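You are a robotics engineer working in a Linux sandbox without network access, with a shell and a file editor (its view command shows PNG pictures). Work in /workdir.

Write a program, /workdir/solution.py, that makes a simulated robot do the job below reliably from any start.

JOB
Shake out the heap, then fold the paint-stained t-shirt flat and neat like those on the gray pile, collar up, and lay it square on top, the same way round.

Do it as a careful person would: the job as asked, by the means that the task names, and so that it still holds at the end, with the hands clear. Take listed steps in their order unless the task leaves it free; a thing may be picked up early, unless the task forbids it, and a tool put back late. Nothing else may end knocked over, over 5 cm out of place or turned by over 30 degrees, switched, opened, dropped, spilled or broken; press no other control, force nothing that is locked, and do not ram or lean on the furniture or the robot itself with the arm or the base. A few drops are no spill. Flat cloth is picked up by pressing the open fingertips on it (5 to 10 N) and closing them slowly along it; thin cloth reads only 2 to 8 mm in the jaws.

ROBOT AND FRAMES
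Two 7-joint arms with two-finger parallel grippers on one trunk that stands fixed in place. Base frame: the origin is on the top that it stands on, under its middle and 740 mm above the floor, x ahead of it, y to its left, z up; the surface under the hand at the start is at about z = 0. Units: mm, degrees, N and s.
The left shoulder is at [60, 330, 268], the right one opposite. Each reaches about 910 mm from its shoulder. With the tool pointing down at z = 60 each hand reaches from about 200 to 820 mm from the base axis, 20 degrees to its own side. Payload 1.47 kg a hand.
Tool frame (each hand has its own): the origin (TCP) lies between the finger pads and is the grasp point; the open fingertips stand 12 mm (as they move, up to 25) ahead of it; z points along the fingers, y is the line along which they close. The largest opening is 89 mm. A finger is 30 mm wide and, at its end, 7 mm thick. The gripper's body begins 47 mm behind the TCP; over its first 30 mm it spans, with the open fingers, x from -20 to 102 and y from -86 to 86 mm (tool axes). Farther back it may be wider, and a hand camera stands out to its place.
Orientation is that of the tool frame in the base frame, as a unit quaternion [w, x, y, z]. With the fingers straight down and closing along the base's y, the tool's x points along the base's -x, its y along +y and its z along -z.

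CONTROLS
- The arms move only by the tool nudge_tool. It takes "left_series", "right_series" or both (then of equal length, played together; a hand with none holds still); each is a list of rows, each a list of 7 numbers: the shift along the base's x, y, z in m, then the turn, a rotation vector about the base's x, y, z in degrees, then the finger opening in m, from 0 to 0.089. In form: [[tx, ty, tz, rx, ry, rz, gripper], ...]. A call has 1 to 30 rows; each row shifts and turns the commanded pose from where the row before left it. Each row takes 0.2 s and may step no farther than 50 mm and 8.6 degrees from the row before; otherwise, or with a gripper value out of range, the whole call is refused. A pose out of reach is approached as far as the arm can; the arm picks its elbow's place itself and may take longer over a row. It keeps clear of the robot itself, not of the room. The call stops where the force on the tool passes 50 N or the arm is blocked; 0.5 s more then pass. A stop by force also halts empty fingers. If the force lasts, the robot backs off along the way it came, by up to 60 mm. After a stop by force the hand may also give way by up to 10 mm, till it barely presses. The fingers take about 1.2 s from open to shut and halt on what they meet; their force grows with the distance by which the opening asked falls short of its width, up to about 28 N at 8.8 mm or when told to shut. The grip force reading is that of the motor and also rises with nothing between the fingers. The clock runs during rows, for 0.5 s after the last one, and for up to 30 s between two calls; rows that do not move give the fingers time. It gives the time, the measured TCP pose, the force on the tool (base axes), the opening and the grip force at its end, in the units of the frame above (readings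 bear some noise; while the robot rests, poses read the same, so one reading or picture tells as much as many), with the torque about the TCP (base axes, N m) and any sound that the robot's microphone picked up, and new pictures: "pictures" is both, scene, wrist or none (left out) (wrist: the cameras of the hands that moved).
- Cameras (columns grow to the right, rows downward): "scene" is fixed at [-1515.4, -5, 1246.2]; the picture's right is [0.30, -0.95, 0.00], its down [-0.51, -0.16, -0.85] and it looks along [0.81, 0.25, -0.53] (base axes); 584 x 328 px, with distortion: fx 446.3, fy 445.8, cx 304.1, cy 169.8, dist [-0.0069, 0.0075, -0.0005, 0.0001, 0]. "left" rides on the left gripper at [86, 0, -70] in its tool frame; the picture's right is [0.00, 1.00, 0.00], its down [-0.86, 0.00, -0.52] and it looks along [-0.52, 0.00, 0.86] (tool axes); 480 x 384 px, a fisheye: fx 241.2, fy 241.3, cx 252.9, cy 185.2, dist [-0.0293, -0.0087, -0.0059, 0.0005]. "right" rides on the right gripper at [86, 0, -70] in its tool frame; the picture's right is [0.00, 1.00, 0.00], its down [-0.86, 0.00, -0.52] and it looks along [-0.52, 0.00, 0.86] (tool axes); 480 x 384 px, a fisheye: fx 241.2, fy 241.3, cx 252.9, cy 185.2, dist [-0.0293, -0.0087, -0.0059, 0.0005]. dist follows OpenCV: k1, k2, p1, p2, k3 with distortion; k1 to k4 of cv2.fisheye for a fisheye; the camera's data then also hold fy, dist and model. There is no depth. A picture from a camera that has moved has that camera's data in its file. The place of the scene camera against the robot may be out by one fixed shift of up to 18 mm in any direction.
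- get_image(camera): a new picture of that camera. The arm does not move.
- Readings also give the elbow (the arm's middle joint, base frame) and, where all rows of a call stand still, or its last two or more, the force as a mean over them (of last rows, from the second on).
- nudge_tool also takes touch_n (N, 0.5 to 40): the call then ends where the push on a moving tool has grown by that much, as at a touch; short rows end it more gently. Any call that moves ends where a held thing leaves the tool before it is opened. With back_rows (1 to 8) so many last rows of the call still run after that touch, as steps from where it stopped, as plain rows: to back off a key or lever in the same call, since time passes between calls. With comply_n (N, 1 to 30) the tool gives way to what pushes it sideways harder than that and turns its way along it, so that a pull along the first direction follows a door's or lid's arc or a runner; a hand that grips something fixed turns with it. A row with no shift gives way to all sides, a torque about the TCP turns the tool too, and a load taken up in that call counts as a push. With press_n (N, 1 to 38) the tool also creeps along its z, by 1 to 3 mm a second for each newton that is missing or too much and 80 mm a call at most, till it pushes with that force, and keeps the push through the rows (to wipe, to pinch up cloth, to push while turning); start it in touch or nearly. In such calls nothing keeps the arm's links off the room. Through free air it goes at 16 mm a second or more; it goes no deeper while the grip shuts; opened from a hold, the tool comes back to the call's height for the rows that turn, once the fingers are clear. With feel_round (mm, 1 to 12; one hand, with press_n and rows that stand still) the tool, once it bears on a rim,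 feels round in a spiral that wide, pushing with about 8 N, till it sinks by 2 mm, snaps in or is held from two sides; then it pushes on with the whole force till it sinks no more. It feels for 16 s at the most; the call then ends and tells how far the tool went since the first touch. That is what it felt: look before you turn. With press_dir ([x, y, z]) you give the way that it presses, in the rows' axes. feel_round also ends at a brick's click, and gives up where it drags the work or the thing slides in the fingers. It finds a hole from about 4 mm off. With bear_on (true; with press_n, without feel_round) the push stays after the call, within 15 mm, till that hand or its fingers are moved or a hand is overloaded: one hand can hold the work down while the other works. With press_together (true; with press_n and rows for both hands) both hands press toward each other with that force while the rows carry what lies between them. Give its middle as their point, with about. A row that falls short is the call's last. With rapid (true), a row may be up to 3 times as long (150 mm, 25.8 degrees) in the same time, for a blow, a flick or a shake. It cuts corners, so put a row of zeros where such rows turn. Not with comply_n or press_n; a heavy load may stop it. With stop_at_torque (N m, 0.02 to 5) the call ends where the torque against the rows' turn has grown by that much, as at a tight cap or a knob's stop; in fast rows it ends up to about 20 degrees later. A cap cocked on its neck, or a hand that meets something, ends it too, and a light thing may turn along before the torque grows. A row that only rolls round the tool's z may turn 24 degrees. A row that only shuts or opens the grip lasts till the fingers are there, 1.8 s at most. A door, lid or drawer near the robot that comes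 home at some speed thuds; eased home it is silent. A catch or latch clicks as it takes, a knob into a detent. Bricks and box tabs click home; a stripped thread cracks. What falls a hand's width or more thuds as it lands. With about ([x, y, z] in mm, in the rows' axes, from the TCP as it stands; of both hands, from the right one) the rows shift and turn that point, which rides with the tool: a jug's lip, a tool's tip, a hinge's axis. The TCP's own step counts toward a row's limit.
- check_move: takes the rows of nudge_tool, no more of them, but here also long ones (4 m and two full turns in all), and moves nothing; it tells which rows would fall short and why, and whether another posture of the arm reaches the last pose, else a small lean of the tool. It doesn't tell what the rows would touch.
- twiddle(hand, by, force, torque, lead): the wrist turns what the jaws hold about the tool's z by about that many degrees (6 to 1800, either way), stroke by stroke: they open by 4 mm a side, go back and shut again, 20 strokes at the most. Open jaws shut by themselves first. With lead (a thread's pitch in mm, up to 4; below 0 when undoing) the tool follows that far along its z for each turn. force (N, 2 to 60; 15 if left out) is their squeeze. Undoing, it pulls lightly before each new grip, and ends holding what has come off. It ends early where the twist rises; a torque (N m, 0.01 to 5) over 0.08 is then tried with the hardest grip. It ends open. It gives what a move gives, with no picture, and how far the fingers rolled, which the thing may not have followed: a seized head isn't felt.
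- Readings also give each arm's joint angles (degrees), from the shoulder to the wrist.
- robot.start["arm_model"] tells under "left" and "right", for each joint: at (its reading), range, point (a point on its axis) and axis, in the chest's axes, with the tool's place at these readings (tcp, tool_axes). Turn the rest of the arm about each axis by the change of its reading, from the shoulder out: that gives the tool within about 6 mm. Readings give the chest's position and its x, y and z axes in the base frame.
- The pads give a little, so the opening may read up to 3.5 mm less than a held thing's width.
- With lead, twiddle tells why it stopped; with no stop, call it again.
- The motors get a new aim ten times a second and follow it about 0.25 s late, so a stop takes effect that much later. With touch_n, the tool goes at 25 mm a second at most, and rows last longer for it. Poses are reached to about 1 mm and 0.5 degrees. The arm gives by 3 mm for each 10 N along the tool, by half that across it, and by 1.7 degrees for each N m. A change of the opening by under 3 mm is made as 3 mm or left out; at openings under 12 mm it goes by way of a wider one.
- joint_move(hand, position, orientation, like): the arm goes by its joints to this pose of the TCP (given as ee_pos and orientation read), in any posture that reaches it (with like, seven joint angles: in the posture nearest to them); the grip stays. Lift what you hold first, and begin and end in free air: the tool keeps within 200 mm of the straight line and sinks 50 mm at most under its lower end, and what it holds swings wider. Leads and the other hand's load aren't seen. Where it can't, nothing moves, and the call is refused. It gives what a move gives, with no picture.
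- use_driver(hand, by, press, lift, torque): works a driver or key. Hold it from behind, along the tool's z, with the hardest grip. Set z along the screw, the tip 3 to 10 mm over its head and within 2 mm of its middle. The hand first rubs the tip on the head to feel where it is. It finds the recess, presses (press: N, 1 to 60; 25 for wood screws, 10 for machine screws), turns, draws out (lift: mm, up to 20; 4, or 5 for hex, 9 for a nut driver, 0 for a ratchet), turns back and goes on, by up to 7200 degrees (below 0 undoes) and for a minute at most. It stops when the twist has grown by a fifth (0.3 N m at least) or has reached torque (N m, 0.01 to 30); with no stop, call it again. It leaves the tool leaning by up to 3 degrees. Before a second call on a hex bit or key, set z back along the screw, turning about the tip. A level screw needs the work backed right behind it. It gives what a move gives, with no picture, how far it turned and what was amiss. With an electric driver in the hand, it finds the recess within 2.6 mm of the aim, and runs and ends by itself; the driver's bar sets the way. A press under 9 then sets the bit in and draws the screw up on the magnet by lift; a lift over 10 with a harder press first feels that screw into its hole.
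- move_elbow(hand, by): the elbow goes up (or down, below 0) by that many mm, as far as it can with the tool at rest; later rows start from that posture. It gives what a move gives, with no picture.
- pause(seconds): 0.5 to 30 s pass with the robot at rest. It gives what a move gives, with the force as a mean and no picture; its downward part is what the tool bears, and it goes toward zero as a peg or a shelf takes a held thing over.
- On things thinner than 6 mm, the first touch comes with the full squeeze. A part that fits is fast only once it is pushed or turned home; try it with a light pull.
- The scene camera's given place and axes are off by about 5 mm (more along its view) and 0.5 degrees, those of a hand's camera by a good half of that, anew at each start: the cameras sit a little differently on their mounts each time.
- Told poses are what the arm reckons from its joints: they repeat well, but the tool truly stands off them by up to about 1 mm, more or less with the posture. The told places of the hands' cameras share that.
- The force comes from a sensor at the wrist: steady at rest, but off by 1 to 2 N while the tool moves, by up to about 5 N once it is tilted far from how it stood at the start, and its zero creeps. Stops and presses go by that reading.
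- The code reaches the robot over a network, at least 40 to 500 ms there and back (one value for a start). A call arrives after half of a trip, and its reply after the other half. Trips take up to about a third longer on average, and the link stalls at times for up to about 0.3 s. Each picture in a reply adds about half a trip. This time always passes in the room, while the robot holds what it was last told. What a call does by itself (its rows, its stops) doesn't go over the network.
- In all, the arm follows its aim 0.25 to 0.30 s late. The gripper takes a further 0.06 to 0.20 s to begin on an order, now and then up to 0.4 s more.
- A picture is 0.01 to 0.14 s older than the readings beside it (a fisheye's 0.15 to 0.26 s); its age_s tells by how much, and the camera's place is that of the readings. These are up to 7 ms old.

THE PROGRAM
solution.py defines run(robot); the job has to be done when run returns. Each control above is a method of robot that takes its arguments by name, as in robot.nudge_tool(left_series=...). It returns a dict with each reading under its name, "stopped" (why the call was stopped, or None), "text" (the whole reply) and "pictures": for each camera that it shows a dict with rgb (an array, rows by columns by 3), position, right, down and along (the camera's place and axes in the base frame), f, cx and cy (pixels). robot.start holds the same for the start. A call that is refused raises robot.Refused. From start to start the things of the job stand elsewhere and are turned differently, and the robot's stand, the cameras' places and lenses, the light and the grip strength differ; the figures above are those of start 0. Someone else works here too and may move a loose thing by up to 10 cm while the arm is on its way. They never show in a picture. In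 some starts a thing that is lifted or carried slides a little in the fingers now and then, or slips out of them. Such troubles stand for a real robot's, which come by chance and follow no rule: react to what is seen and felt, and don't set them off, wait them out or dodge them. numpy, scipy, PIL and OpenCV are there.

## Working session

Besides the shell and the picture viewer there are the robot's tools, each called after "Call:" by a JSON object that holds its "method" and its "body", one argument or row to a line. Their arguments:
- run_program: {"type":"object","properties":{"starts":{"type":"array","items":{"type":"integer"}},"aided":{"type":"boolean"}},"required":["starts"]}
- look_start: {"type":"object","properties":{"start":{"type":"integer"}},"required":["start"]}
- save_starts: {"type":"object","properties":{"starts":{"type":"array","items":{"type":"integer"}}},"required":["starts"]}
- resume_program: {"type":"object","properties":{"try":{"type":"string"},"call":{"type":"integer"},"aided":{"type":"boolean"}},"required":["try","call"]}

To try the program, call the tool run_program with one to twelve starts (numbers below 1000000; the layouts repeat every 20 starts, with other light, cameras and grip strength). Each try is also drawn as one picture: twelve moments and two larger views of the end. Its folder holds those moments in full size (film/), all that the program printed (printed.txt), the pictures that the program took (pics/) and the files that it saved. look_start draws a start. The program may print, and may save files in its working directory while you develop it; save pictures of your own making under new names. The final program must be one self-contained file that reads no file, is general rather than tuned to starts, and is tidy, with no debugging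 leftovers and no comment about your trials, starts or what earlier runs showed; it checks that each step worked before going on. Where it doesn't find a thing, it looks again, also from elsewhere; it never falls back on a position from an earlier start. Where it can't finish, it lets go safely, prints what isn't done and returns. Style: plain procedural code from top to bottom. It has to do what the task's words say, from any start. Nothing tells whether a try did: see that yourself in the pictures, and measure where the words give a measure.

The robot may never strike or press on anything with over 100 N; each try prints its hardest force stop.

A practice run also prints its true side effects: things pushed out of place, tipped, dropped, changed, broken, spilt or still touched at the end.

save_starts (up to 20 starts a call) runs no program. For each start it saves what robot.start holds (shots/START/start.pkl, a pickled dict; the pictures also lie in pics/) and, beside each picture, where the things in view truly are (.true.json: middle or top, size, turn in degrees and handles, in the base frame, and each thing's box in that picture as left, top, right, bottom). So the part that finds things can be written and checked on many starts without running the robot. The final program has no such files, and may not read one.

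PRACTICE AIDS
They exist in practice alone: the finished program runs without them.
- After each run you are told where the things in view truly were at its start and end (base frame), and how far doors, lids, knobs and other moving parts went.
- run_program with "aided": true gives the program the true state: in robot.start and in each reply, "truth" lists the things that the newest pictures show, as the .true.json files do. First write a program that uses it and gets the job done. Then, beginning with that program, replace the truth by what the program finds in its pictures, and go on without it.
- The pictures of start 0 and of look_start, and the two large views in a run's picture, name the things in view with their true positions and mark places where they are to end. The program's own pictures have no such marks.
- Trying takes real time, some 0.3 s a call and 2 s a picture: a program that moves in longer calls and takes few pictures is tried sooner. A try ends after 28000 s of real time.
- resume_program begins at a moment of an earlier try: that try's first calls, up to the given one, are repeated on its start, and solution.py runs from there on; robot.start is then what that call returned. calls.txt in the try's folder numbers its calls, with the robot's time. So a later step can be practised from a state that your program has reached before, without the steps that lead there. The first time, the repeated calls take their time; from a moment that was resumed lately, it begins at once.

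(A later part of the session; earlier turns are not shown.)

```bash
cd /workdir; cat lib.py arm.py
```

```text
"""Shake out the t-shirt, fold it and lay it on the pile.

A pose is [x, y, z of the fingertips, heading of the hand camera's side, lean toward x, lean toward y, grip].
A fit is the place of the flat shirt: [x, y of the hem's middle, bearing from hem to collar].
"""
import cv2
import numpy as np
from scipy.ndimage import minimum_filter1d
from scipy.optimize import least_squares
from scipy.spatial.transform import Rotation as Rot
from scipy.stats import theilslopes

HANDS = ('left', 'right')
OTHER = {'left': 'right', 'right': 'left'}
SIDE = {'left': 1.0, 'right': -1.0}
SHOULDER = {hand: np.array([60.0, 330 * SIDE[hand], 268]) for hand in HANDS}
REACH = 914.0
WALL = -500.0
MAST = np.array([[48.0, 0, 0], [-190, 0, 830]])
LEANS = np.array(sorted(((x, y) for x in np.arange(-100, 101, 2.5) for y in np.arange(-100, 101, 2.5)), key=np.linalg.norm))
S = {}


class Trouble(Exception):
    """A step did not work."""


# ---------------------------------------------------------------- poses

def unit(degrees):
    return np.array([np.cos(np.radians(degrees)), np.sin(np.radians(degrees))])


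def bearing(vector):
    return float(np.degrees(np.arctan2(vector[1], vector[0])))


def wrap(degrees, period=360.0):
    return (degrees + period / 2) % period - period / 2


def handy(hand, place):
    """The heading at which the wrist is in the middle of its range."""
    return bearing(np.asarray(place[:2]) - SHOULDER[hand][:2])


def tip(opening):
    """How far the fingertips stand ahead of the TCP."""
    return np.interp(opening, [0, 30, 50, 70, 89], [25, 24.5, 22, 18, 12])


def turn_of(pose):
    heading, x, y = np.asarray(pose, float).T[3:6]
    return Rot.from_rotvec(np.array([y, -x, 0 * x]).T, degrees=True) * Rot.from_rotvec(180 * np.array([*unit(heading / 2), 0 * x]).T, degrees=True)


def tcp_of(pose):
    return pose[..., :3] - turn_of(pose).apply([0, 0, 1]) * tip(pose[..., 6:])


def lean_for(hand, place, wanted=(0, 0)):
    """The lean nearest to the wanted one at which the arm is neither stretched nor cramped."""
    leans = LEANS + wanted
    size = np.radians(np.linalg.norm(leans, axis=1, keepdims=True))
    axes = np.hstack([np.radians(leans) * np.sinc(size / np.pi), -np.cos(size)])
    wrist = np.asarray(place) - SHOULDER[hand] - 272 * axes
    aside = wrist - axes * (wrist * axes).sum(1, keepdims=True)
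    wrist -= 76 * aside / (np.linalg.norm(aside, axis=1, keepdims=True) + 1e-9)
    span, out = np.linalg.norm(wrist, axis=1), wrist[:, :2] @ unit(handy(hand, place))
    amiss = np.maximum.reduce([span - np.interp(place[2], [60, 200], [615, 575]), 235 - span, 120 - out - (hand == 'left') * np.clip(place[2] - 400, 0, 200)])
    return leans[np.argmax(amiss <= max(0, amiss.min() + 4))]


def measured(hand):
    w, x, y, z = S['reply'][hand + '_orientation']
    return np.array(S['reply'][hand + '_ee_pos'], float), Rot.from_quat([x, y, z, w])


def joints(hand):
    return np.array(S['reply'][hand + '_joint angles'], float)


def width(hand):
    return S['reply'][hand + '_gripper_width']


def holds(hand):
    return S['pose'][hand][6] == 0 and width(hand) > 0.8


def take_readings(hand):
    """Let the measured pose be the commanded one."""
    place, turn = S['aim'][hand] = measured(hand)
    pose, z = S['pose'][hand], turn.apply([0, 0, 1])
    lean = np.degrees(np.arccos(np.clip(-z[2], -1, 1))) * unit(bearing(z))
    heading = bearing((Rot.from_rotvec([-lean[1], lean[0], 0], degrees=True) * turn).apply([1, 0, 0]))
    pose[:6] = [*place + tip(pose[6]) * z, pose[3] + wrap(heading - pose[3]), *lean]


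def begin(robot):
    S.update(robot=robot, reply=robot.start, pose={}, aim={}, chest=np.array(robot.start['chest position'], float))
    S['arms'] = {h: {k: np.array(v, float) for k, v in robot.start['arm_model'][h].items()} for h in HANDS}
    for hand in HANDS:
        S['arms'][hand]['axis'] /= np.linalg.norm(S['arms'][hand]['axis'], axis=1, keepdims=True)
        heading = handy(hand, measured(hand)[0]) + SIDE[hand] * joints(hand)[6]
        S['pose'][hand] = np.array([0, 0, 0, heading, 0, 0, 0 if width(hand) < 20 else width(hand)], float)
        take_readings(hand)
    dbg_begin(robot)  #D


# ---------------------------------------------------------------- keeping the elbows off the wall and the mast

def cross(a, b):
    return a[..., [1, 2, 0]] * b[..., [2, 0, 1]] - a[..., [2, 0, 1]] * b[..., [1, 2, 0]]


def chain(hand, q):
    """Tool place and axes, and each joint's point and axis, at the joint angles q (one posture or several)."""
    model = S['arms'][hand]
    angles, spin = np.radians(q - model['at'])[..., None, None], cross(np.eye(3), model['axis'][:, None])
    owns = np.eye(3) + np.sin(angles) * spin + (1 - np.cos(angles)) * (spin @ spin)
    turn, place, points, axes = np.eye(3), model['point'][0] + S['chest'] + 0 * q[..., :3], [], []
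    for k, link in enumerate(np.diff([*model['point'], model['tcp']], axis=0)):
        turn = turn @ owns[..., k, :, :]
        points.append(place)
        axes.append(turn @ model['axis'][k])
        place = place + turn @ link
    return place, turn @ model['tool_axes'].T, np.stack(points, -2), np.stack(axes, -2)


def follow(hand, postures, goal, aim, swing=0.0):
    """One step of least joint motion toward a tool pose, as the arm takes it; swing moves the elbow aside meanwhile."""
    place, turn, points, axes = chain(hand, postures)
    error = np.hstack([goal - place, 150 * cross(turn.transpose(0, 2, 1), aim.T).sum(1)])
    error *= np.minimum(1, 60 / (np.linalg.norm(error, axis=1, keepdims=True) + 1e-9))
    effects = np.concatenate([cross(axes, place[:, None] - points), 300 * axes], 2)
    change = np.degrees(effects @ np.linalg.solve(effects.transpose(0, 2, 1) @ effects + 200 * np.eye(6), error[..., None]))[..., 0]
    if np.any(swing):
        idle = np.linalg.svd(effects)[0][..., -1]
        drift = (idle[:, :3, None] * cross(axes[:, :3], points[:, 3:4] - points[:, :3])).sum(1)
        change += idle * (swing * np.sign((drift * cross(points[:, 4] - points[:, 0], points[:, 3] - points[:, 0])).sum(1)))[:, None]
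    return np.clip(postures + change, *S['arms'][hand]['range'].T), points, axes


def clearance(hand, postures, points, axes):
    """How far elbow, forearm and wrist stay from the wall, the mast and the other arm's side, and the rolling joints from their stops."""
    elbow, wrist = points[:, 3], points[:, 4]
    bulge = elbow + 115 * SIDE[hand] * axes[:, 3]
    beads = np.array([bulge, bulge + 0.4 * (wrist - bulge), elbow, (elbow + wrist) / 2, wrist])
    along = (MAST[1] - MAST[0]) / np.linalg.norm(MAST[1] - MAST[0])
    room = np.minimum(beads[..., 1] - WALL, np.linalg.norm(cross(beads - MAST[0], along), axis=2) - 30) - np.array([[20], [30], [55], [55], [80]])
    own_side = SIDE[hand] * elbow[:, 1] - np.clip(0.5 * SIDE[hand] * wrist[:, 1] - 60, -100, 100)
    return np.minimum.reduce([room.min(0), own_side, 2 * (S['arms'][hand]['range'][::2, 1] - np.abs(postures[:, ::2])).min(1)])


def change_posture(hand, like):
    """Move the joints toward that posture, the tool ending where it is."""
    place, turn = S['aim'][hand]
    try:
        S['reply'] = S['robot'].joint_move(hand=hand, position=place.tolist(), orientation=np.roll(turn.as_quat(), 1).tolist(), like=like.tolist())
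        dbg_keep(S['reply'])  #D
    except S['robot'].Refused:
        print('   REFUSED', traceback.format_exc()[-200:])  #D
        return False
    return True


def unwind(hand):
    """The shoulder creeps round as the arm works; turn it back when the hand stands high and empty."""
    plain, leeway = (20, 35) if hand == 'left' else (3, 18)
    pose, excess = S['pose'][hand], joints(hand)[0] - plain
    if 450 < pose[2] < 570 and pose[6] > 80 and abs(excess) > leeway:
        print('   unwind', hand, joints(hand), end=' ')  #D
        change_posture(hand, joints(hand) + excess * np.array([-1, 0, 1, 0, 0, 0, 0]))
        print(joints(hand))  #D


def keep_clear(hand, poses, least):
    """Swing the elbow aside if these poses would bring the arm near something; False if no posture leaves the least room."""
    poses = np.array(poses)
    way = np.r_[0, np.cumsum(np.maximum(np.linalg.norm(np.diff(poses[:, :3], axis=0), axis=1), 4 * np.linalg.norm(np.diff(poses[:, 3:6], axis=0), axis=1)) + 1e-3)]
    fine = np.array([np.interp(np.linspace(0, way[-1], int(way[-1] / 22) + 2), way, column) for column in poses.T]).T
    goals, aims = tcp_of(fine), turn_of(fine).as_matrix()
    swings, own = np.arange(-30, 31), 30
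    postures = np.tile(joints(hand), (len(swings), 1))
    for share in [0.3] * 12 + [0]:
        postures, points, axes = follow(hand, postures, goals[0], aims[0], share * swings)
    ahead, gaps, heights, now = postures, np.inf, points[:, 3, 2], clearance(hand, postures, points, axes)
    for goal, aim in zip([*goals[1:], goals[-1]], [*aims[1:], aims[-1]]):
        last, (ahead, points, axes) = ahead, follow(hand, ahead, goal, aim)
        gaps = np.minimum(gaps, clearance(hand, last, points, axes))
    gaps = minimum_filter1d(gaps, 3)
    if gaps[own] > 10:
        return True
    scores, steady = np.full(len(swings), -np.inf), {}
    for k, swing in enumerate(swings):
        passed = np.linspace(own, k, abs(swing) + 1).astype(int)
        rises = np.diff(heights[passed])
        steady[k] = (rises > 1.2).all() or (rises < -1.2).all()
        if (steady[k] or poses[0, 2] > 110) and now[passed].min() > min(now[own], 8) - 3:
            scores[k] = min(gaps[k], 28) - 0.15 * abs(postures[k, 0]) - 0.2 * abs(swing) - 3 * (swing != 0)
    best = scores.argmax()
    if gaps[best] < 10: print('   TIGHT', hand, np.round(gaps[[own, best]]), np.round(poses[0]), np.round(poses[-1]))  #D
    if gaps[best] < least or best == own:
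        return gaps[best] >= least
    print('   swivel', hand, swings[best], np.round(gaps[[own, best]]), 'elbow' if steady[best] else 'joint', 'j1', round(postures[best, 0]))  #D
    if not steady[best]:
        return change_posture(hand, postures[best])
    S['reply'] = S['robot'].move_elbow(hand=hand, by=float(heights[best] - heights[own]))
    dbg_keep(S['reply'])  #D
    return True


# ---------------------------------------------------------------- moving

def at(place=None, heading=None, lean=None, grip=None, z=None, rows=1):
    """A waypoint. What is left out stays, but at a new place the hand stands upright if it can."""
    x, y, height = (None,) * 3 if place is None else (*place, None)[:3]
    if lean is None:
        lean = (None, None) if place is None else (0, 0)
    return np.array([x, y, height if z is None else z, heading, *lean, grip], float), rows


def poses_along(paths, step):
    """The pose after each row for hands that go through their waypoints side by side."""
    poses = {hand: [S['pose'][hand]] for hand in paths}
    for k in range(max(map(len, paths.values()))):
        goals, rows = {}, 1
        for hand, path in paths.items():
            (given, least), here = path[k] if k < len(path) else at(), poses[hand][-1]
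            goal = goals[hand] = np.where(np.isnan(given), here, given)
            if not np.isnan(given[:6]).all():
                goal[:3] -= (goal[:3] - SHOULDER[hand]) * max(0, 1 - REACH / np.linalg.norm(goal[:3] - SHOULDER[hand]))
                goal[3] = np.clip(goal[3], handy(hand, goal) - 160, handy(hand, goal) + 160)
                goal[4:6] = lean_for(hand, goal[:3], goal[4:6])
            rows = max(rows, least, int(np.ceil(max(np.linalg.norm(goal[:3] - here[:3]) / step, np.linalg.norm(goal[3:6] - here[3:6]) / 14))))
        for hand in paths:
            poses[hand] += list(np.linspace(poses[hand][-1], goals[hand], rows + 1)[1:])
    return poses


def row_to(hand, pose):
    place, turn = S['aim'][hand]
    shift, spin = tcp_of(pose) - place, (turn_of(pose) * turn.inv()).as_rotvec(degrees=True)
    shift *= min(1, 149.5 / (np.linalg.norm(shift) + 1e-9))
    spin *= min(1, 25.6 / (np.linalg.norm(spin) + 1e-9))
    if np.linalg.norm(shift) < 0.02 and np.linalg.norm(spin) < 0.01:
        shift, spin = np.zeros(3), np.zeros(3)
    S['pose'][hand], S['aim'][hand] = pose.copy(), (place + shift, Rot.from_rotvec(spin, degrees=True) * turn)
    return [*map(float, shift / 1000), *map(float, spin), float(np.clip(pose[6], 0, 89)) / 1000]


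def play(poses):
    """Send the rows to these poses, in parts if they are many or need more than one posture."""
    rows = len(next(iter(poses.values()))) - 1
    if rows > 30 or not all(keep_clear(hand, poses[hand], 8 if rows > 4 else -10) for hand in poses):
        if rows <= 4:
            raise Trouble('an arm has no room')
        play({hand: part[:rows // 2 + 1] for hand, part in poses.items()})
        play({hand: part[rows // 2:] for hand, part in poses.items()})
        return
    series = {hand + '_series': [row_to(hand, pose) for pose in part[1:]] for hand, part in poses.items()}
    try:
        reply = S['reply'] = S['robot'].nudge_tool(rapid=True, **series)
        astray = reply['stopped'] or 'out of reach' in reply['text']
    except S['robot'].Refused:
        print('   REFUSED', traceback.format_exc()[-200:])  #D
        reply = S['reply'] = S['robot'].pause(seconds=0.5)
        astray = True
    dbg_keep(reply)  #D
    if astray:
        dbg_off()  #D
        for hand, part in poses.items():
            S['pose'][hand][6] = 0 if width(hand) < 15 and 0 in (part[0][6], part[-1][6]) else width(hand)
            take_readings(hand)
        if reply['stopped'] or any(np.linalg.norm((S['pose'][hand] - part[-1])[[0, 1, 2, 6]]) > 12 for hand, part in poses.items()):
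            raise Trouble(reply['stopped'] or 'a hand fell short')


def move(paths, step=80.0):
    """Take the hands through their waypoints, at most step mm in a row."""
    for hand in paths:
        unwind(hand)
    play(poses_along(paths, step))


def move_holding(paths, step=80.0):
    move(paths, step)
    if not all(holds(hand) for hand in paths):
        raise Trouble('the shirt slipped out')


def both(*pairs):
    """Paths for both hands from (left, right) pairs of waypoints."""
    return {hand: [pair[k] for pair in pairs] for k, hand in enumerate(HANDS)}


def shake(hands, stroke, times):
    paths = {}
    for hand in hands:
        place, lean = S['pose'][hand][:3], S['pose'][hand][4:6]
        paths[hand] = [at(place + stroke, lean=lean), at(), at(place, lean=lean), at()] * times + [at()]
    move_holding(paths, 145)


def fingers_at(point, level, heading, lean, opening):
    """A waypoint at which the fingers' lowest edge is at that level."""
    axes = turn_of([0, 0, 0, heading, *lean]).as_matrix()
    return at((*point, level + 13 * abs(axes[2, 0]) + (opening / 2 + 3) * abs(axes[2, 1])), heading, lean, opening)


def pinch_path(hand, point, heading, opening=60.0, level=0.0, outward=(0, 0), lean=(0, 0), above=120.0):
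    """Press the open fingertips on the cloth and close them along it. With outward, the inner finger stays at the point."""
    lean = lean_for(hand, (*point, level + 5), lean)

    def fingers(gap, height=0.0):
        return fingers_at(point + np.multiply(outward, gap / 2), level + height, heading, lean, gap)
    return [fingers(opening, h) for h in (above, 30, 8, 0, 0)] + [fingers(gap) for gap in (*np.linspace(opening, 16, 6)[1:], 0)]


def pinch(paths):
    """Follow these pinch paths; the fingers shut in a call of its own, which gives them time."""
    move({hand: path[:-1] for hand, path in paths.items()})
    move({hand: [path[-1], at()] for hand, path in paths.items()})
    dbg_log('   shut')  #D


def release_path(hand, level, away):
    """Let go of an edge that has been set down, and leave upward and along away, so that it falls that way."""
    place, heading, lean = S['pose'][hand][:2], S['pose'][hand][3], S['pose'][hand][4:6]
    steps = (6, 0, 12), (12, 0, 24), (18, 0, 36), (18, 0, 36), (40, 14, 36), (60, 110, 36)
    return [fingers_at(place + shift * np.asarray(away), level + rise, heading, lean, gap) for shift, rise, gap in steps]
```

```bash
cd /workdir; cat see.py fit.py dbg.py; cat rd.py mm.py sm.py
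```

```text
# ---------------------------------------------------------------- seeing

CELL = 2.0
PILE_TOP = 48.0
FAR, NEAR, LEFT, RIGHT = 700.0, 60.0, 780.0, -520.0
GX, GY = np.meshgrid(np.arange(FAR, NEAR, -CELL), np.arange(LEFT, RIGHT, -CELL), indexing='ij')
TABLE = (GX < 668) & (GY > -484) & (GY < 738) & ~((GX < 250) & (GY > 605))


def cell_of(points):
    points = np.asarray(points, float)
    return np.stack([(LEFT - points[..., 1]) / CELL, (FAR - points[..., 0]) / CELL], -1)


def place_of(cells):
    cells = np.asarray(cells, float)
    return np.stack([FAR - cells[..., 1] * CELL, LEFT - cells[..., 0] * CELL], -1)


def disc(radius):
    size = 2 * int(round(radius / CELL)) + 1
    return cv2.getStructuringElement(cv2.MORPH_ELLIPSE, (size, size))


def morph(mask, how, radius):
    return cv2.morphologyEx(mask.astype(np.uint8), how, disc(radius)) > 0


def polygon(points):
    mask = np.zeros(GX.shape, np.uint8)
    cv2.fillPoly(mask, [np.round(cell_of(points) * 8).astype(np.int32)], 1, shift=3)
    return mask > 0


def project(pic, points):
    """Pixels of points in a fisheye picture, and their angles from its axis."""
    d = (points - np.array(pic['position'])) @ np.array([pic['right'], pic['down'], pic['along']]).T
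    across = np.hypot(d[..., 0], d[..., 1]) + 1e-9
    angle = np.arctan2(across, d[..., 2])
    scale = angle * np.polyval(list(pic['dist'])[::-1] + [1], np.minimum(angle, 1.3) ** 2) / across
    return pic['f'] * scale * d[..., 0] + pic['cx'], pic['fy'] * scale * d[..., 1] + pic['cy'], angle


def robot_pixels(pic, hand):
    """Where the robot itself may show in the picture of that hand's camera."""
    mask = np.zeros(pic['rgb'].shape[:2], np.uint8)
    mask[312:] = 1
    place, turned = measured(hand)
    half = width(hand) / 2
    for side in (-1, 1):
        corners = [(x, side * y, z) for x in (-17, 17) for y, z in ((half - 3, tip(2 * half) + 3), (half + 10, tip(2 * half) + 3), (half - 3, -45), (half + 22, -20), (half + 48, -45))]
        u, v, _ = project(pic, place + turned.apply(corners))
        cv2.fillConvexPoly(mask, cv2.convexHull(np.c_[u, v].astype(np.int32)), 1)
    mask = cv2.dilate(mask, np.ones((7, 7), np.uint8))
    limbs = [((40, 0, 0), (30, 0, 100), 55), (*MAST, 30)]
    for h in HANDS:
        tcp, turn, points, axes = chain(h, joints(h))
        limbs += [(points[0] * [1, 1, 0], points[0], 72), (points[0], points[3], 95)]
        if h != hand:
            body = tcp - 85 * turn[:, 2] + 30 * turn[:, 0]
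            limbs += [(points[3], points[4], 125), (points[4], body, 95), (body, tcp - 15 * turn[:, 2], 45 + width(h) / 2)]
    for a, b, radius in limbs:
        beads = np.linspace(a, b, 12)
        for u, v, angle, distance in zip(*project(pic, beads), np.linalg.norm(beads - pic['position'], axis=1)):
            if angle < 1.5 and distance > radius:
                cv2.circle(mask, (int(u), int(v)), int(pic['f'] * np.arcsin(radius / distance) * 1.1), 1, -1)
    return mask


def top_view(pic, z=0.0):
    """The picture as a map of the level z, and where that map is good."""
    u, v, angle = project(pic, np.dstack([GX, GY, np.full_like(GX, z)]))
    u, v = u.astype(np.float32), v.astype(np.float32)
    image = cv2.remap(pic['rgb'].astype(np.float32), u, v, cv2.INTER_LINEAR)
    hidden = cv2.remap(pic['robot'], u, v, cv2.INTER_NEAREST, borderValue=1) > 0
    return image, ~hidden & (angle < 0.97) & (v > 2)


def not_wood(image, seen):
    """What lacks the table's brown."""
    tone = np.log(cv2.GaussianBlur(image, (0, 0), 1.0) + 4)
    brown = 0.5 * tone[..., 0] + tone[..., 1] - 1.5 * tone[..., 2]
    values = brown[seen & TABLE]
    wood = np.median(values[values > np.percentile(values, 96) - 0.15])
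    return (brown < wood - 0.22) & seen & TABLE


def pieces(mask, least):
    """The connected parts of at least that area (mm2), holes filled, largest first."""
    contours = [c for c in cv2.findContours(mask.astype(np.uint8), cv2.RETR_EXTERNAL, cv2.CHAIN_APPROX_NONE)[0] if cv2.contourArea(c) * CELL ** 2 >= least]
    return [cv2.drawContours(np.zeros(GX.shape, np.uint8), [c], -1, 1, -1) > 0 for c in sorted(contours, key=cv2.contourArea, reverse=True)]


def shot(hand):
    reply = S['robot'].get_image(camera=hand)
    dbg_keep(reply)  #D
    pic = reply['pictures'][hand]
    pic['robot'] = robot_pixels(pic, hand)
    return pic


def points_of(mask):
    return np.c_[GX[mask], GY[mask]]


def box_corners(box):
    """Corners of a box [x, y, bearing, length, width]."""
    return box[:2] + np.array([[1, 1], [1, -1], [-1, -1], [-1, 1]]) * box[3:] / 2 @ np.array([unit(box[2]), unit(box[2] + 90)])


def find_pile(pic):
    """The box round the pile's top, its bearing pointing away from the robot."""
    view, seen = top_view(pic, PILE_TOP)
    for piece in pieces(morph(not_wood(view, seen), cv2.MORPH_OPEN, 36), 70000):
        corners = cv2.boxPoints(cv2.minAreaRect(points_of(piece).astype(np.float32))).astype(float)
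        short, long = sorted([corners[1] - corners[0], corners[2] - corners[1]], key=np.linalg.norm)
        box = np.array([*corners.mean(0), wrap(bearing(long), 180), np.linalg.norm(long), np.linalg.norm(short)])
        if 320 < box[3] < 420 and 250 < box[4] < 330:
            return box
    return None


def pile_shadow(pic, margin=12):
    """The part of the table's map that the pile covers or hides."""
    eye = np.array(pic['position'])
    corners = box_corners(S['pile'])
    spread = np.vstack([corners, eye[:2] + (corners - eye[:2]) * eye[2] / (eye[2] - PILE_TOP)])
    return morph(polygon(cv2.convexHull(spread.astype(np.float32))[:, 0]), cv2.MORPH_DILATE, margin)


def see_shirt(pics, z=3.0):
    """Maps of the shirt on the table from these pictures: image, cloth, and where the answer is known."""
    image, gray, known = np.zeros(GX.shape + (3,), np.float32), np.zeros(GX.shape, bool), np.zeros(GX.shape, bool)
    slant = np.full(GX.shape, np.inf)
    for pic in pics:
        view, seen = top_view(pic, z)
        x, y, height = pic['position']
        mine, other = np.hypot(GX - x, GY - y) / height, not_wood(view, seen)
        free = seen & TABLE & ~pile_shadow(pic)
        if (other & free).sum() > 500:
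            view *= 150 / np.median(view[other & free], 0)
        new = free & (mine < slant)
        image[new | (seen & ~known)], gray[new], slant[new] = view[new | (seen & ~known)], other[new], mine[new]
        known |= new
    spots = S['spots'] & known
    known &= ~spots
    share = cv2.GaussianBlur((gray & known).astype(np.float32), (0, 0), 6) / (cv2.GaussianBlur(known.astype(np.float32), (0, 0), 6) + 1e-6)
    found = pieces(morph(gray & (known | (spots & (share > 0.5))), cv2.MORPH_OPEN, 4), 2500)
    found = [f for f in found if morph(f, cv2.MORPH_ERODE, 14).any()]
    cloth = np.any(found, 0) if found else np.zeros(GX.shape, bool)
    return dict(image=image, cloth=cloth, known=known)


def look(hands=HANDS, z=3.0):
    return see_shirt([shot(hand) for hand in hands], z)


def ribs(view, zone, least=60):
    """The bearing of the knit's ribs, which run from hem to collar; None where the cloth is too crumpled to show them."""
    inside = morph(view['cloth'] & zone, cv2.MORPH_ERODE, 10).astype(np.float32)
    tone = np.log(view['image'].sum(2) + 12)
    fine = np.clip(tone - cv2.GaussianBlur(tone, (0, 0), 2.5), -0.02, 0.02) * cv2.GaussianBlur(inside, (0, 0), 2)
    power = cv2.GaussianBlur(np.fft.fftshift(np.abs(np.fft.fft2(fine, (768, 768))) ** 2).astype(np.float32), (0, 0), 2)
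    across, waves = unit(np.arange(180.0)), 768 * CELL / np.arange(10, 16, 0.2)
    polar = cv2.remap(power, np.float32(384 + np.outer(across[0], waves)), np.float32(384 - np.outer(across[1], waves)), cv2.INTER_LINEAR)
    strength = (polar / (np.median(polar, 0) + 1e-9)).max(1)
    print('   ribs', strength.argmax(), round(float(strength.max())))  #D
    return float(strength.argmax()) if strength.max() > least else None


# ---------------------------------------------------------------- the shirt's pattern

HALF = [(0, 0), (238, 0), (241, 408), (286, 392), (375, 517), (207, 622), (95, 659), (74, 682), (45, 671), (0, 667)]
OUTLINE = np.array(HALF + [(-u, v) for u, v in HALF[-2:0:-1]], float)


def on_shirt(fit, points):
    """Table places of points (across, from the hem up) of the shirt's pattern; across grows to the right of its axis."""
    points = np.asarray(points, float)
    return fit[:2] + points[..., :1] * unit(fit[2] - 90) + points[..., 1:] * unit(fit[2])


def in_pattern(fit, points):
    return (np.asarray(points, float) - fit[:2]) @ np.array([unit(fit[2] - 90), unit(fit[2])]).T


def gaps_to(outline, points):
    """Distances of points from a closed outline."""
    edges = np.roll(outline, -1, 0) - outline
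    offsets = points[:, None] - outline
    share = np.clip((offsets * edges).sum(2) / (edges ** 2).sum(1), 0, 1)
    return np.linalg.norm(offsets - share[..., None] * edges, axis=2).min(1)


def rim_of(view, zone):
    """Points of the cloth's rim that are well inside the zone."""
    cells = np.vstack([c[:, 0] for c in cv2.findContours(view['cloth'].astype(np.uint8), cv2.RETR_EXTERNAL, cv2.CHAIN_APPROX_NONE)[0]])
    return place_of(cells[morph(zone, cv2.MORPH_ERODE, 4)[cells[:, 1], cells[:, 0]]])


def fit_shirt(view, zone, angles=range(0, 360, 4)):
    """Where the flat pattern matches the cloth in the zone: [x, y of the hem's middle, axis], and the area amiss."""
    zone = zone & view['known']
    votes = cv2.resize(((2.0 * view['cloth'] - 1) * zone).astype(np.float32), None, fx=0.25, fy=0.25, interpolation=cv2.INTER_AREA)
    votes, best = np.pad(votes, 80), (-np.inf,)
    for angle in angles:
        shape = on_shirt(np.array([0, 0, angle]), OUTLINE - [0, 330])
        stamp = cv2.fillPoly(np.zeros((105, 105), np.uint8), [np.round((52 - shape[:, ::-1] / (4 * CELL)) * 8).astype(np.int32)], 1, shift=3)
        _, score, _, corner = cv2.minMaxLoc(cv2.matchTemplate(votes, stamp.astype(np.float32), cv2.TM_CCORR))
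        best = max(best, (score, angle, corner))
    fit = np.r_[place_of((np.array(best[2]) - 28) * 4 + 1.5) - 330 * unit(best[1]), best[1]]
    rim = rim_of(view, zone)[::3]
    if len(rim) > 10:
        fit = least_squares(lambda f: gaps_to(OUTLINE, in_pattern(f, rim)), fit, loss='cauchy', f_scale=5, x_scale=[1, 1, 0.2], max_nfev=25).x
    pattern = polygon(on_shirt(fit, OUTLINE))
    amiss = zone & ((view['cloth'] & ~morph(pattern, cv2.MORPH_DILATE, 14)) | (~view['cloth'] & morph(pattern, cv2.MORPH_ERODE, 14)))
    return fit, amiss.sum() * CELL ** 2


def stains(view):
    """The area of paint on the cloth's upper side."""
    inside = morph(view['cloth'], cv2.MORPH_ERODE, 16)
    tone = np.log(cv2.GaussianBlur(view['image'], (0, 0), 1.0) + 4)
    hue = tone - tone.mean(2, keepdims=True)
    return (morph(inside & (np.linalg.norm(hue - np.median(hue[inside], 0), axis=2) > 0.13), cv2.MORPH_OPEN, 2)).sum() * CELL ** 2




import time, json, traceback
WALL_CAP = 8700
_print = print


def print(*a, **k):
    with open('out.txt', 'a') as f:
        _print(*a, file=f)


def dbg_begin(robot):
    S.update(t0=time.time(), calls=-1)
    dbg_keep(robot.start)


def dbg_log(tag=''):
    r = S['reply']
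    print('%s #%d t=%.1f wall=%.0f' % (tag, S['calls'], r['t'], time.time() - S['t0']), *[
        '| %s %s w=%.1f ff=%.0f F=%s' % (h[0], np.round(S['pose'][h][:3]).astype(int).tolist(), width(h), r[h + '_finger_force'], np.round(r[h + '_wrist_force'], 1).tolist()) for h in HANDS])


class Enough(Exception):
    pass


def dbg_keep(reply):
    if time.time() - S['t0'] > WALL_CAP:
        raise Enough()
    S['calls'] += 1
    with open('log.jsonl', 'a') as f:
        f.write(json.dumps(dict({k: v for k, v in reply.items() if k != 'pictures'}, call=S['calls'], shots=list(reply.get('pictures') or []), pose={h: S['pose'][h].tolist() for h in HANDS}), default=str) + '\n')
    for t in reply.get('truth', []):
        if 'paint' in t['name'] and reply.get('pictures'):
            new = np.array(t['own_corners'] + [t['neck']], float)
            if 'shown' not in S or np.abs(new - S['shown']).max() > 4:
                a, b, c = new[:3, :2]
                print('   truth #%d' % S['calls'], np.round(new).astype(int).tolist(), 'open', t['lies_open'], 'top', t['top_z'], 'up' if (b - a)[0] * (c - b)[1] > (b - a)[1] * (c - b)[0] else 'down')
            S['truth'], S['shown'] = t, new


def dbg_off():
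    dbg_log('   OFF')
    print([l for l in S['reply']['text'].split('\n') if 'reach' in l or 'stop' in l])


def dbg_force():
    return (3.0, 6.0)[int(abs(S['robot'].start['left_ee_pos'][0]) * 10) % 2]


def dbg_once():
    print('ACCEPTED')
    return False


def dbg_tug(aside):
    pile = S['pile']
    start = on_shirt(pile[:3], (aside - 85 * np.sign(aside), -70))
    pinch({'left': pinch_path('left', start, pile[2] + 90, 44, PILE_TOP + 4, above=110)})
    move({'left': [at(z=PILE_TOP + 18), at(start + aside * unit(pile[2] + 90)), at(z=PILE_TOP + 14)]}, 15)
    move({'left': release_path('left', PILE_TOP + 14, np.zeros(2)) + over_pile()})


def dbg_lab(before):
    def measure(tag):
        after = shot('left')
        found = collar_offset(before, after)
        print('   lab', tag, np.round(found, 2), 'over', np.round(overhang(before, after)))
        return found[0]
    print('   lab force', dbg_force())
    way = 1 if int(S['reply']['t']) % 2 else -1
    stroke_aside(22.0 * way, dbg_force())
    aside = measure('stroke %d' % (-22 * way))
    if abs(aside) > 4:
        stroke_aside(aside, dbg_force())
        aside = measure('stroke %d' % -aside)
    dbg_tug(-20.0 * way)
    measure('tug %d' % (20 * way))


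def dbg_scene():
    dbg_keep(S['robot'].get_image(camera='scene'))


def dbg_draw(view, name, marks=(), lines=()):
    im = np.clip(view['image'] * 1.25, 0, 255).astype(np.uint8)
    cv2.drawContours(im, cv2.findContours(view['cloth'].astype(np.uint8), cv2.RETR_EXTERNAL, cv2.CHAIN_APPROX_NONE)[0], -1, (0, 255, 0), 1)
    for p in marks:
        cv2.circle(im, tuple(int(v) for v in cell_of(p[:2])), 4, (255, 0, 0), -1)
    for l in lines:
        cv2.polylines(im, [np.round(cell_of(l)).astype(np.int32)], True, (255, 255, 0), 1)
    if 'truth' in S:
        for p, t in zip(S['truth']['own_corners'] + [S['truth']['neck']], 'HHSSN'):
            cv2.putText(im, t, tuple(int(v) for v in cell_of(p[:2]) + [-4, 4]), 0, 0.4, (0, 0, 255) if p[2] < 60 else (0, 255, 255), 1)
    cv2.imwrite('d%03d_%s.png' % (S['calls'], name), im[:, :, ::-1])


job_run = run


def run(robot):
    try:
        job_run(robot)
    except Enough:
        print('TIME CAP')
    except Exception:
        print(traceback.format_exc())
    _print(open('out.txt').read()[-300:])
"""Per two-hand round: what each hand truly held."""
import sys,json,re,numpy as np
N=['H1','H2','S1','S2','N']
for d in sys.argv[1:]:
    print('=====',d); log=[json.loads(l) for l in open(d+'/log.jsonl')]; txt=open(d+'/out.txt').read().split('\n')
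    ev=[]; c=0
    for l in txt:
        m=re.search(r'#(\d+)',l)
        if m: c=int(m[1])
        if 'ribs' in l: ev.append((c,'rb%s/%s'%tuple(l.split()[1:3])))
        if ' turn ' in l: ev.append((c,'T'+''.join(l.split()[1:]).replace("'",'')))
        if 'held fit' in l: ev.append((c,'HELD'+' '.join(l.split()[-2:])))
        if 'failed' in l: ev.append((c,'FAIL '+l[15:45]))
        if l.startswith('folded'): ev.append((c,'FOLDED'))
    for k,e in enumerate(log):
        p=e['pose']
        if e['shots']==['scene'] and abs(p['left'][2]-680)<15 and abs(p['right'][2]-680)<15 and p['right'][3]<60:
            t=[x for x in e.get('truth',[]) if 'paint' in x['name']]; last=log[k-1]
            if not t: 
                print(e['call'],'no truth, gap',round(p['left'][1]-p['right'][1]),' '.join(x for cc,x in ev if e['call']-2<=cc<=e['call']+7)); continue
            P=np.array(t[0]['own_corners']+[t[0]['neck']]); s=''
            for h in ('left','right'):
                D=np.linalg.norm(P-p[h][:3],axis=1)
                s+=' %s(%.1f) %-20s'%(h[0],last[h+'_gripper_width'],','.join('%s:%d'%(N[i],D[i]) for i in np.argsort(D)[:3] if D[i]<130 or D[i]==D.min()))
            low=np.argsort(P[:,2])[:2]
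            print('#%d'%e['call'],'gap %d'%(p['left'][1]-p['right'][1]),s,'low',' '.join('%s(y%d,d%d)'%(N[i],P[i,1]-p['right'][1],680-P[i,2]) for i in low),'|',' '.join(x for cc,x in ev if e['call']-2<=cc<=e['call']+7))
"""python mm.py run:call:n ... : the next n maps from that call on"""
import sys,glob,os,cv2,numpy as np
ims=[]
for a in sys.argv[1:]:
    d,c,n=a.split(':'); F=[f for f in sorted(glob.glob('runs/%s/d*.png'%d)) if int(os.path.basename(f)[1:4])>=int(c)][:int(n)]
    for f in F:
        im=cv2.imread(f); cv2.putText(im,d[4:]+' '+os.path.basename(f),(2,314),0,0.5,(0,255,255),1); ims.append(im)
while len(ims)%2: ims.append(ims[0]*0)
cv2.imwrite('v/m.png',np.vstack([np.hstack(ims[i:i+2]) for i in range(0,len(ims),2)]))
import sys,re,numpy as np
for d in sys.argv[1:]:
    print('=====',d); out=[]; gap=None; tr=None
    for l in open(d+'/out.txt'):
        l=l.rstrip()
        if l.startswith('gap'): gap=l.split(); continue
        m=re.search(r't=([\d.]+)',l)
        if 'truth' in l: tr=l; continue
        if gap: out.append('G%s(%s)'%(gap[1],gap[3])); gap=None
        if 'shut' in l:
            w=re.findall(r'\[(-?\d+), (-?\d+), (-?\d+)\] w=([\d.]+)',l); out.append('p#%s@%d:'%(re.search(r'#(\d+)',l)[1],float(m[1]))+'/'.join('lr'[i]+x[3] for i,x in enumerate(w) if int(x[2])<70))
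        elif 'drawn' in l: out.append('D'+l.split()[1][:-2])
        elif 'ribs' in l: out.append('rb%s/%s'%tuple(l.split()[1:3]))
        elif 'turn ' in l: out.append('T%s%s(far%s)'%(l.split()[1][0],l.split()[2],l.split()[-1][:-2]))
        elif 'held fit' in l: out.append('HELD'+re.sub(r'\s+',' ',l[11:]))
        elif 'flat fit' in l: out.append('\n  FLAT'+re.sub(r'\s+',' ',l[11:].split('layout')[0]))
        elif 'strip' in l: out.append('\n  STRIP'+re.sub(r'\s+',' ',l[8:]).replace('.0',''))
        elif 'failed' in l or 'square' in l or 'Not done' in l: out.append('\n !!'+l[:110]+'\n')
        elif 'collar' in l or ' lab ' in l or 'ACCEPT' in l: out.append('\n   '+l.strip())
        elif 'over' in l or 'half' in l or 'short' in l or 'REFUSED' in l or 'hem top' in l: out.append(l.strip())
        elif 'TIGHT' in l: out.append('TIGHT')
    print(' '.join(out)[:3800])
```

```bash
cd /workdir; ls runs | tail -40; python rd.py runs/026_start* 2>&1 | head -200
```

```text
023_start27
023_start28
023_start29
023_start30
023_start31
023_start32
023_start33
023_start39
024_start40
024_start42
024_start44
024_start46
024_start50
024_start53
024_start56
024_start59
025_start62
025_start64
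025_start65
025_start66
025_start67
025_start70
025_start73
025_start74
025_start75
025_start76
025_start77
025_start78
026_start80
026_start81
026_start82
026_start83
026_start88
026_start89
026_start90
026_start91
026_start92
026_start93
026_start95
026_start99
===== runs/026_start80
#30 gap 598  l(3.4) S1:5,H2:30           r(6.5) S2:10                low H1(y415,d258) N(y328,d119) | rb0/0 Tright0599far384.0
#43 gap 322  l(3.4) S1:4,H2:35           r(3.0) H1:98                low S2(y28,d484) N(y299,d251) | rb83/54 Tleft0322far622.0
#57 gap 444  l(4.9) S2:15                r(2.7) H1:92                low S1(y-6,d326) H2(y55,d308) | rb67/39 Tleft0445far512.0
#69 gap 333  l(3.0) N:69                 r(2.3) H1:66                low S2(y130,d358) H2(y88,d273) | rb138/18 Tleft0334far514.0
#81 gap 322  l(5.3) N:109                r(2.3) H1:63                low S2(y151,d313) H2(y90,d247) | rb72/10 Tleft30322far468.0
#94 gap 366  l(3.0) H2:252               r(1.9) H1:69                low S2(y172,d321) N(y276,d242) | rb0/0 Tright0366far382.0
#136 gap 670  l(3.0) H2:15                r(4.9) S2:49                low S1(y376,d437) H1(y458,d212) | rb155/18 Tleft0670far514.0
#151 gap 553  l(2.7) S1:8                 r(4.9) S2:50                low H2(y448,d522) H1(y103,d476) | rb0/174 Tright-50554far622.0
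#165 gap 728  l(2.7) S1:7                 r(3.0) H1:29                low S2(y260,d476) H2(y265,d314) | rb41/10 Tleft0728far572.0
#180 gap 514  l(4.2) S2:8                 r(3.0) H1:22                low S1(y361,d639) H2(y-5,d406) | HELD4332.0 10588.0 FOLDED rb96/195
===== runs/026_start81
#31 gap 658  l(4.4) H2:24                r(5.2) S2:30                low S1(y468,d389) H1(y437,d318) | rb135/262 Tleft0658far552.0
#43 gap 580  l(4.4) S1:9                 r(4.8) S2:46                low H1(y69,d552) H2(y524,d529) | rb1/286 Tright-50580far632.0
#57 gap 723  l(4.0) S1:9                 r(4.0) H1:8                 low S2(y207,d410) H2(y285,d340) | rb50/59 Tleft30724far466.0
#71 gap 677  l(7.2) S1:27                r(4.0) H1:7                 low S2(y214,d400) H2(y296,d330) | rb49/41 Tright0678far462.0
#86 gap 609  l(6.8) S1:31                r(4.4) S2:15                low H1(y145,d514) H2(y553,d400) | rb14/283 Tright-50610far596.0
#101 gap 684  l(6.4) S1:40                r(4.0) H1:15                low S2(y302,d403) H2(y313,d322) | rb119/1 Tleft30685far428.0
#115 gap 698  l(6.4) S1:14                r(4.0) H1:18                low S2(y236,d446) H2(y313,d320) | rb52/160 Tright0699far460.0
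#128 gap 480  l(6.0) S1:14                r(4.8) S2:133               low H1(y33,d557) H2(y419,d416) | rb26/119 Tright-50481far628.0
#145 gap 711  l(4.8) S1:15                r(3.6) H1:29                low S2(y275,d420) H2(y322,d312) | rb72/22 Tleft30711far440.0
#158 gap 660  l(4.8) S1:73                r(3.6) H1:31                low S2(y296,d407) H2(y330,d304) | rb24/14 Tright0661far434.0
#201 gap 645  l(4.0) S2:29                r(6.0) H2:6                 low S1(y141,d404) H1(y287,d328) | rb42/40 Tleft0646far520.0
===== runs/026_start82
#32 gap 716  l(5.3) S1:18                r(4.9) H1:10                low S2(y296,d430) H2(y288,d328) | rb121/45 Tleft0716far552.0
#46 gap 535  l(4.9) S2:3                 r(4.9) H1:9                 low S1(y370,d650) H2(y-53,d445) | HELD1600.0 7000.0 FOLDED rb89/723
#166 gap 695  l(5.3) H1:16                r(4.6) S1:7                 low S2(y543,d403) N(y181,d315) | rb142/212 Tleft0696far506.0
#179 gap 656  l(3.4) S2:13                r(4.6) S1:10                low H1(y530,d530) H2(y77,d489) | rb176/388 Tright-50657far622.0
#191 gap 722  l(3.0) S2:13                r(4.6) H2:13                low S1(y241,d458) H1(y274,d344) | rb30/22 Tleft0723far540.0
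#206 gap 508  l(4.6) S1:8                 r(4.6) H2:14                low S2(y335,d637) H1(y-33,d419) | HELD1456.0 13784.0 FOLDED rb88/659
===== runs/026_start83
#31 gap 721  l(3.6) S1:12                r(5.7) H1:12                low S2(y256,d447) H2(y296,d301) | rb44/110 Tleft0722far584.0
#45 gap 535  l(4.0) S2:6                 r(6.1) H1:12                low S1(y370,d641) H2(y-54,d425) | HELD0.0 3664.0 FOLDED rb100/577
#160 gap 596  l(8.4) H1:13,S2:45          r(4.0) S1:19                low H2(y412,d331) N(y277,d82) | rb0/0 Tleft30596far412.0
#173 gap 665  l(3.1) S2:10                r(4.0) S1:22                low H2(y98,d527) H1(y533,d515) | rb2/190 Tright-50666far630.0
#186 gap 723  l(3.1) S2:11                r(4.4) H2:15                low S1(y198,d449) H1(y286,d352) | rb46/58 Tleft0723far506.0
===== runs/026_start88
#32 gap 689  l(3.5) S2:5                 r(3.5) H2:11                low S1(y212,d457) N(y559,d325) | rb44/94 Tleft0690far614.0
#46 gap 501  l(3.9) S1:14                r(3.5) H2:11                low S2(y331,d631) H1(y-32,d433) | HELD260.0 3860.0 FOLDED rb94/609
#154 gap 678  l(3.5) H2:14                r(6.6) S2:7                 low S1(y446,d466) N(y103,d316) | rb135/382 Tleft0679far568.0
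#168 gap 627  l(5.1) S1:10                r(6.2) S2:8                 low H2(y503,d521) H1(y34,d488) | rb176/376 Tright-50628far612.0
#181 gap 730  l(4.7) S1:9                 r(3.5) H1:22                low S2(y234,d470) H2(y285,d338) | rb43/8 Tleft0731far528.0
#195 gap 491  l(4.7) S2:1                 r(3.1) H1:21                low S1(y357,d658) H2(y48,d430) | HELD240.0 4352.0 FOLDED rb93/597
===== runs/026_start89
#61 gap 677  l(4.9) S1:12                r(6.5) H1:23                low S2(y204,d446) H2(y258,d307) | rb48/97 Tleft0678far590.0
#76 gap 496  l(4.3) S2:15                r(5.9) H1:25                low S1(y334,d635) H2(y10,d412) | HELD2212.0 5900.0 FOLDED rb93/718
#203 gap 693  l(3.6) H1:20                r(2.9) N:106                low S2(y312,d336) H2(y536,d289) | rb0/0 Tleft30694far410.0
#216 gap 597  l(3.6) H2:19                r(2.9) N:119                low S2(y86,d455) H1(y578,d358) | rb89/124 Tleft0597far616.0
#230 gap 461  l(3.2) S2:14                r(2.9) N:76                 low H2(y81,d623) H1(y407,d519) | HELD10708.0 13208.0 rb35/795 Tleft0462far666.0
#250 gap 600  l(3.2) H2:10                r(2.9) N:58                 low H1(y546,d423) S2(y38,d392) | rb80/203 Tright0600far552.0
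#263 gap 388  l(3.2) H2:10                r(4.9) H1:25                low N(y213,d631) S2(y-57,d543) | 
===== runs/026_start90
#33 gap 713  l(4.1) S1:12                r(4.4) H1:12                low S2(y235,d442) N(y581,d311) | rb44/50 Tleft0713far588.0
#47 gap 504  l(4.1) S2:6                 r(4.4) H1:11                low S1(y352,d646) H2(y42,d429) | HELD336.0 3276.0 FOLDED rb92/384
#166 gap 674  l(3.2) H1:129               r(4.1) N:23                 low S1(y189,d274) S2(y190,d215) | rb139/56 Tright0675far454.0
#180 gap 378  l(3.2) H1:139               r(3.6) H2:181               low N(y88,d584) S1(y129,d570) | rb20/65 Tleft85378far666.0
#198 gap 598  l(5.3) S2:52                r(3.6) H2:178               low H1(y116,d197) N(y536,d172) | rb83/17 Tleft30599far428.0
#211 gap 627  l(7.7) S2:63                r(3.6) H2:178               low H1(y129,d191) S1(y557,d150) | rb0/0 Tright0628far372.0
===== runs/026_start91
#31 gap 603  l(4.1) H1:17                r(6.7) S1:90                low H2(y409,d355) N(y75,d112) | rb0/0 Tright0604far374.0
#46 gap 378  l(3.6) H1:19                r(3.6) H2:11                low N(y256,d620) S1(y-20,d562) | rb24/56 Tleft85378far666.0
#64 gap 675  l(3.6) N:60                 r(3.6) H2:12                low H1(y159,d398) S1(y389,d311) | rb119/120 Tleft30675far472.0
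#78 gap 715  l(5.5) S2:25,N:62           r(3.6) H2:13                low H1(y282,d340) S1(y475,d209) | rb0/0 Tright0715far400.0
#93 gap 534  l(5.5) S2:24,N:49           r(4.8) H1:13                low H2(y19,d453) S1(y450,d250) | rb132/170 Tleft0535far562.0
#106 gap 410  l(4.1) H2:9                 r(4.1) H1:15                low N(y197,d646) S1(y407,d537) | rb18/182 Tleft85410far666.0
#129 gap 720  l(3.1) S1:93                r(3.6) H1:16                low S2(y336,d387) H2(y229,d327) | rb117/18 Tleft0720far490.0
#143 gap 525  l(3.6) S2:8                 r(3.6) H1:18                low S1(y325,d648) H2(y-12,d367) | HELD572.0 18120.0 FOLDED rb89/176
===== runs/026_start92
#32 gap 712  l(5.3) H2:17                r(3.3) S2:7                 low S1(y522,d443) N(y170,d317) | rb141/334 Tleft0712far582.0
#45 gap 684  l(3.6) S1:6                 r(3.3) S2:6                 low H2(y573,d524) H1(y119,d518) | rb0/235 Tright-50685far618.0
#58 gap 739  l(3.6) S1:6                 r(4.0) H1:3                 low S2(y228,d433) H2(y280,d326) | rb53/24 Tleft0740far498.0
#72 gap 481  l(4.3) S2:4                 r(4.0) H1:4                 low S1(y325,d648) H2(y-16,d413) | HELD984.0 6920.0 FOLDED rb84/312
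#148 gap 677  l(2.0) H2:73                r(3.6) S2:57                low S1(y380,d441) H1(y459,d296) | rb127/218 Tleft0677far604.0
#161 gap 571  l(5.0) S1:52                r(3.6) S2:61                low H1(y113,d551) H2(y566,d483) | rb7/503 Tright-50571far636.0
#176 gap 666  l(2.6) S1:50                r(5.3) H1:21                low S2(y155,d442) H2(y285,d326) | rb41/127 Tleft0666far520.0
#188 gap 522  l(2.3) N:87                 r(5.0) H1:21                low S1(y502,d472) H2(y207,d347) | rb109/29 Tright0522far452.0
#201 gap 344  l(2.3) N:100,S2:109         r(7.3) S1:124               low H1(y213,d565) H2(y19,d445) | rb3/729 Tleft85344far590.0
#217 gap 602  l(2.0) H1:45                r(6.9) S1:108               low S2(y251,d430) H2(y303,d296) | rb127/143 Tright0603far470.0
#232 gap 490  l(2.0) H1:47                r(6.3) S2:30,H2:38          low S1(y59,d567) N(y-36,d356) | rb125/132 Tleft0490far636.0
#245 gap 447  l(3.6) S1:119               r(6.3) S2:24,H2:47          low H1(y70,d409) N(y299,d119) | rb128/59 Tleft0447far492.0
===== runs/026_start93
#41 gap 652  l(4.8) N:28                 r(3.2) H1:7                 low H2(y213,d372) S2(y386,d207) | rb41/16 Tleft30652far444.0
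#55 gap 631  l(5.6) N:54,S1:110          r(3.2) H1:8                 low H2(y259,d338) S2(y450,d198) | rb103/16 Tleft0632far530.0
#69 gap 734  l(4.0) S1:12                r(3.2) H1:9                 low S2(y225,d461) N(y576,d333) | rb33/20 Tleft0735far542.0
#85 gap 522  l(4.8) S2:23                r(3.2) H1:9                 low S1(y321,d629) N(y521,d328) | HELD3552.0 1928.0 rb83/242 Tright0523far664.0
#107 gap 653  l(4.4) S2:20                r(4.0) S1:15                low H2(y122,d528) H1(y571,d493) | rb1/279 Tright-50654far594.0
#121 gap 704  l(4.4) S2:20                r(4.0) H2:22                low S1(y204,d429) H1(y290,d347) | rb53/60 Tleft30704far464.0
#134 gap 595  l(3.2) N:47                 r(4.0) H2:20                low S2(y566,d424) S1(y396,d207) | rb87/171 Tleft0596far542.0
#150 gap 732  l(4.0) S2:7                 r(3.6) H2:20                low S1(y160,d384) H1(y290,d331) | rb37/42 Tleft30733far464.0
#165 gap 584  l(3.2) N:49                 r(3.6) H2:20                low S2(y527,d423) S1(y396,d212) | rb84/71 Tright0585far526.0
#179 gap 410  l(3.2) N:62                 r(4.0) S2:19                low H2(y341,d618) H1(y-24,d543) | rb10/351 Tleft85410far628.0 FAIL the shirt does not open out
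#221 gap 650  l(4.4) H2:22                r(3.6) N:70                 low S1(y280,d322) H1(y549,d320) | rb57/7 Tleft30651far442.0
===== runs/026_start95
#32 gap 697  l(3.6) H2:18                r(6.4) S2:6                 low S1(y459,d464) N(y114,d317) | rb137/368 Tleft0697far604.0
#45 gap 654  l(4.1) S1:16                r(6.0) S2:7                 low H2(y545,d520) H1(y90,d518) | rb0/313 Tright-50654far604.0
#59 gap 719  l(3.6) S1:15                r(4.8) H1:6                 low S2(y189,d415) H2(y280,d345) | rb42/65 Tright0719far474.0
#72 gap 502  l(3.6) S1:17                r(4.1) S2:164               low H1(y61,d605) H2(y423,d476) | HELD1244.0 16832.0 rb31/334 Tleft0503far666.0
#93 gap 539  l(3.6) H1:17                r(3.6) S2:131               low S1(y127,d499) H2(y532,d436) | rb103/142 Tleft0540far658.0
#111 gap 498  l(4.1) S1:20                r(4.1) S2:100               low H1(y115,d534) H2(y432,d524) | HELD12416.0 19688.0 rb20/642 Tright-50498far656.0
#131 gap 711  l(3.6) S1:19                r(6.4) H1:12                low S2(y230,d475) N(y555,d305) | rb41/29 Tleft0711far542.0
#146 gap 497  l(4.1) S2:19                r(6.0) H1:13                low S1(y332,d639) H2(y8,d356) | HELD628.0 11432.0 FOLDED rb92/103
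===== runs/026_start99
#32 gap 760  l(4.0) S1:20                r(4.0) H1:26                low S2(y230,d463) N(y577,d330) | rb46/7 Tleft0760far578.0
#47 gap 528  l(3.5) S2:6                 r(3.5) H1:27                low S1(y354,d633) H2(y10,d433) | HELD60.0 3844.0 FOLDED rb89/563
#166 gap 639  l(4.0) H1:15                r(5.2) S1:33                low S2(y333,d405) H2(y421,d326) | rb116/74 Tright0640far450.0
#181 gap 482  l(4.0) H1:17                r(4.5) S2:12                low S1(y132,d512) N(y-19,d369) | rb131/249 Tleft0483far618.0
#195 gap 529  l(4.8) S1:94                r(4.5) S2:12                low H2(y458,d576) H1(y16,d514) | HELD9784.0 7760.0 rb8/583 Tright-50530far610.0
#210 gap 734  l(4.5) S1:99                r(4.0) H1:23                low S2(y341,d373) H2(y246,d368) | rb47/6 Tleft30734far436.0
#222 gap 602  l(4.5) N:170                r(4.0) H1:24                low S2(y329,d380) H2(y246,d361) | rb46/10 Tright0602far446.0
```

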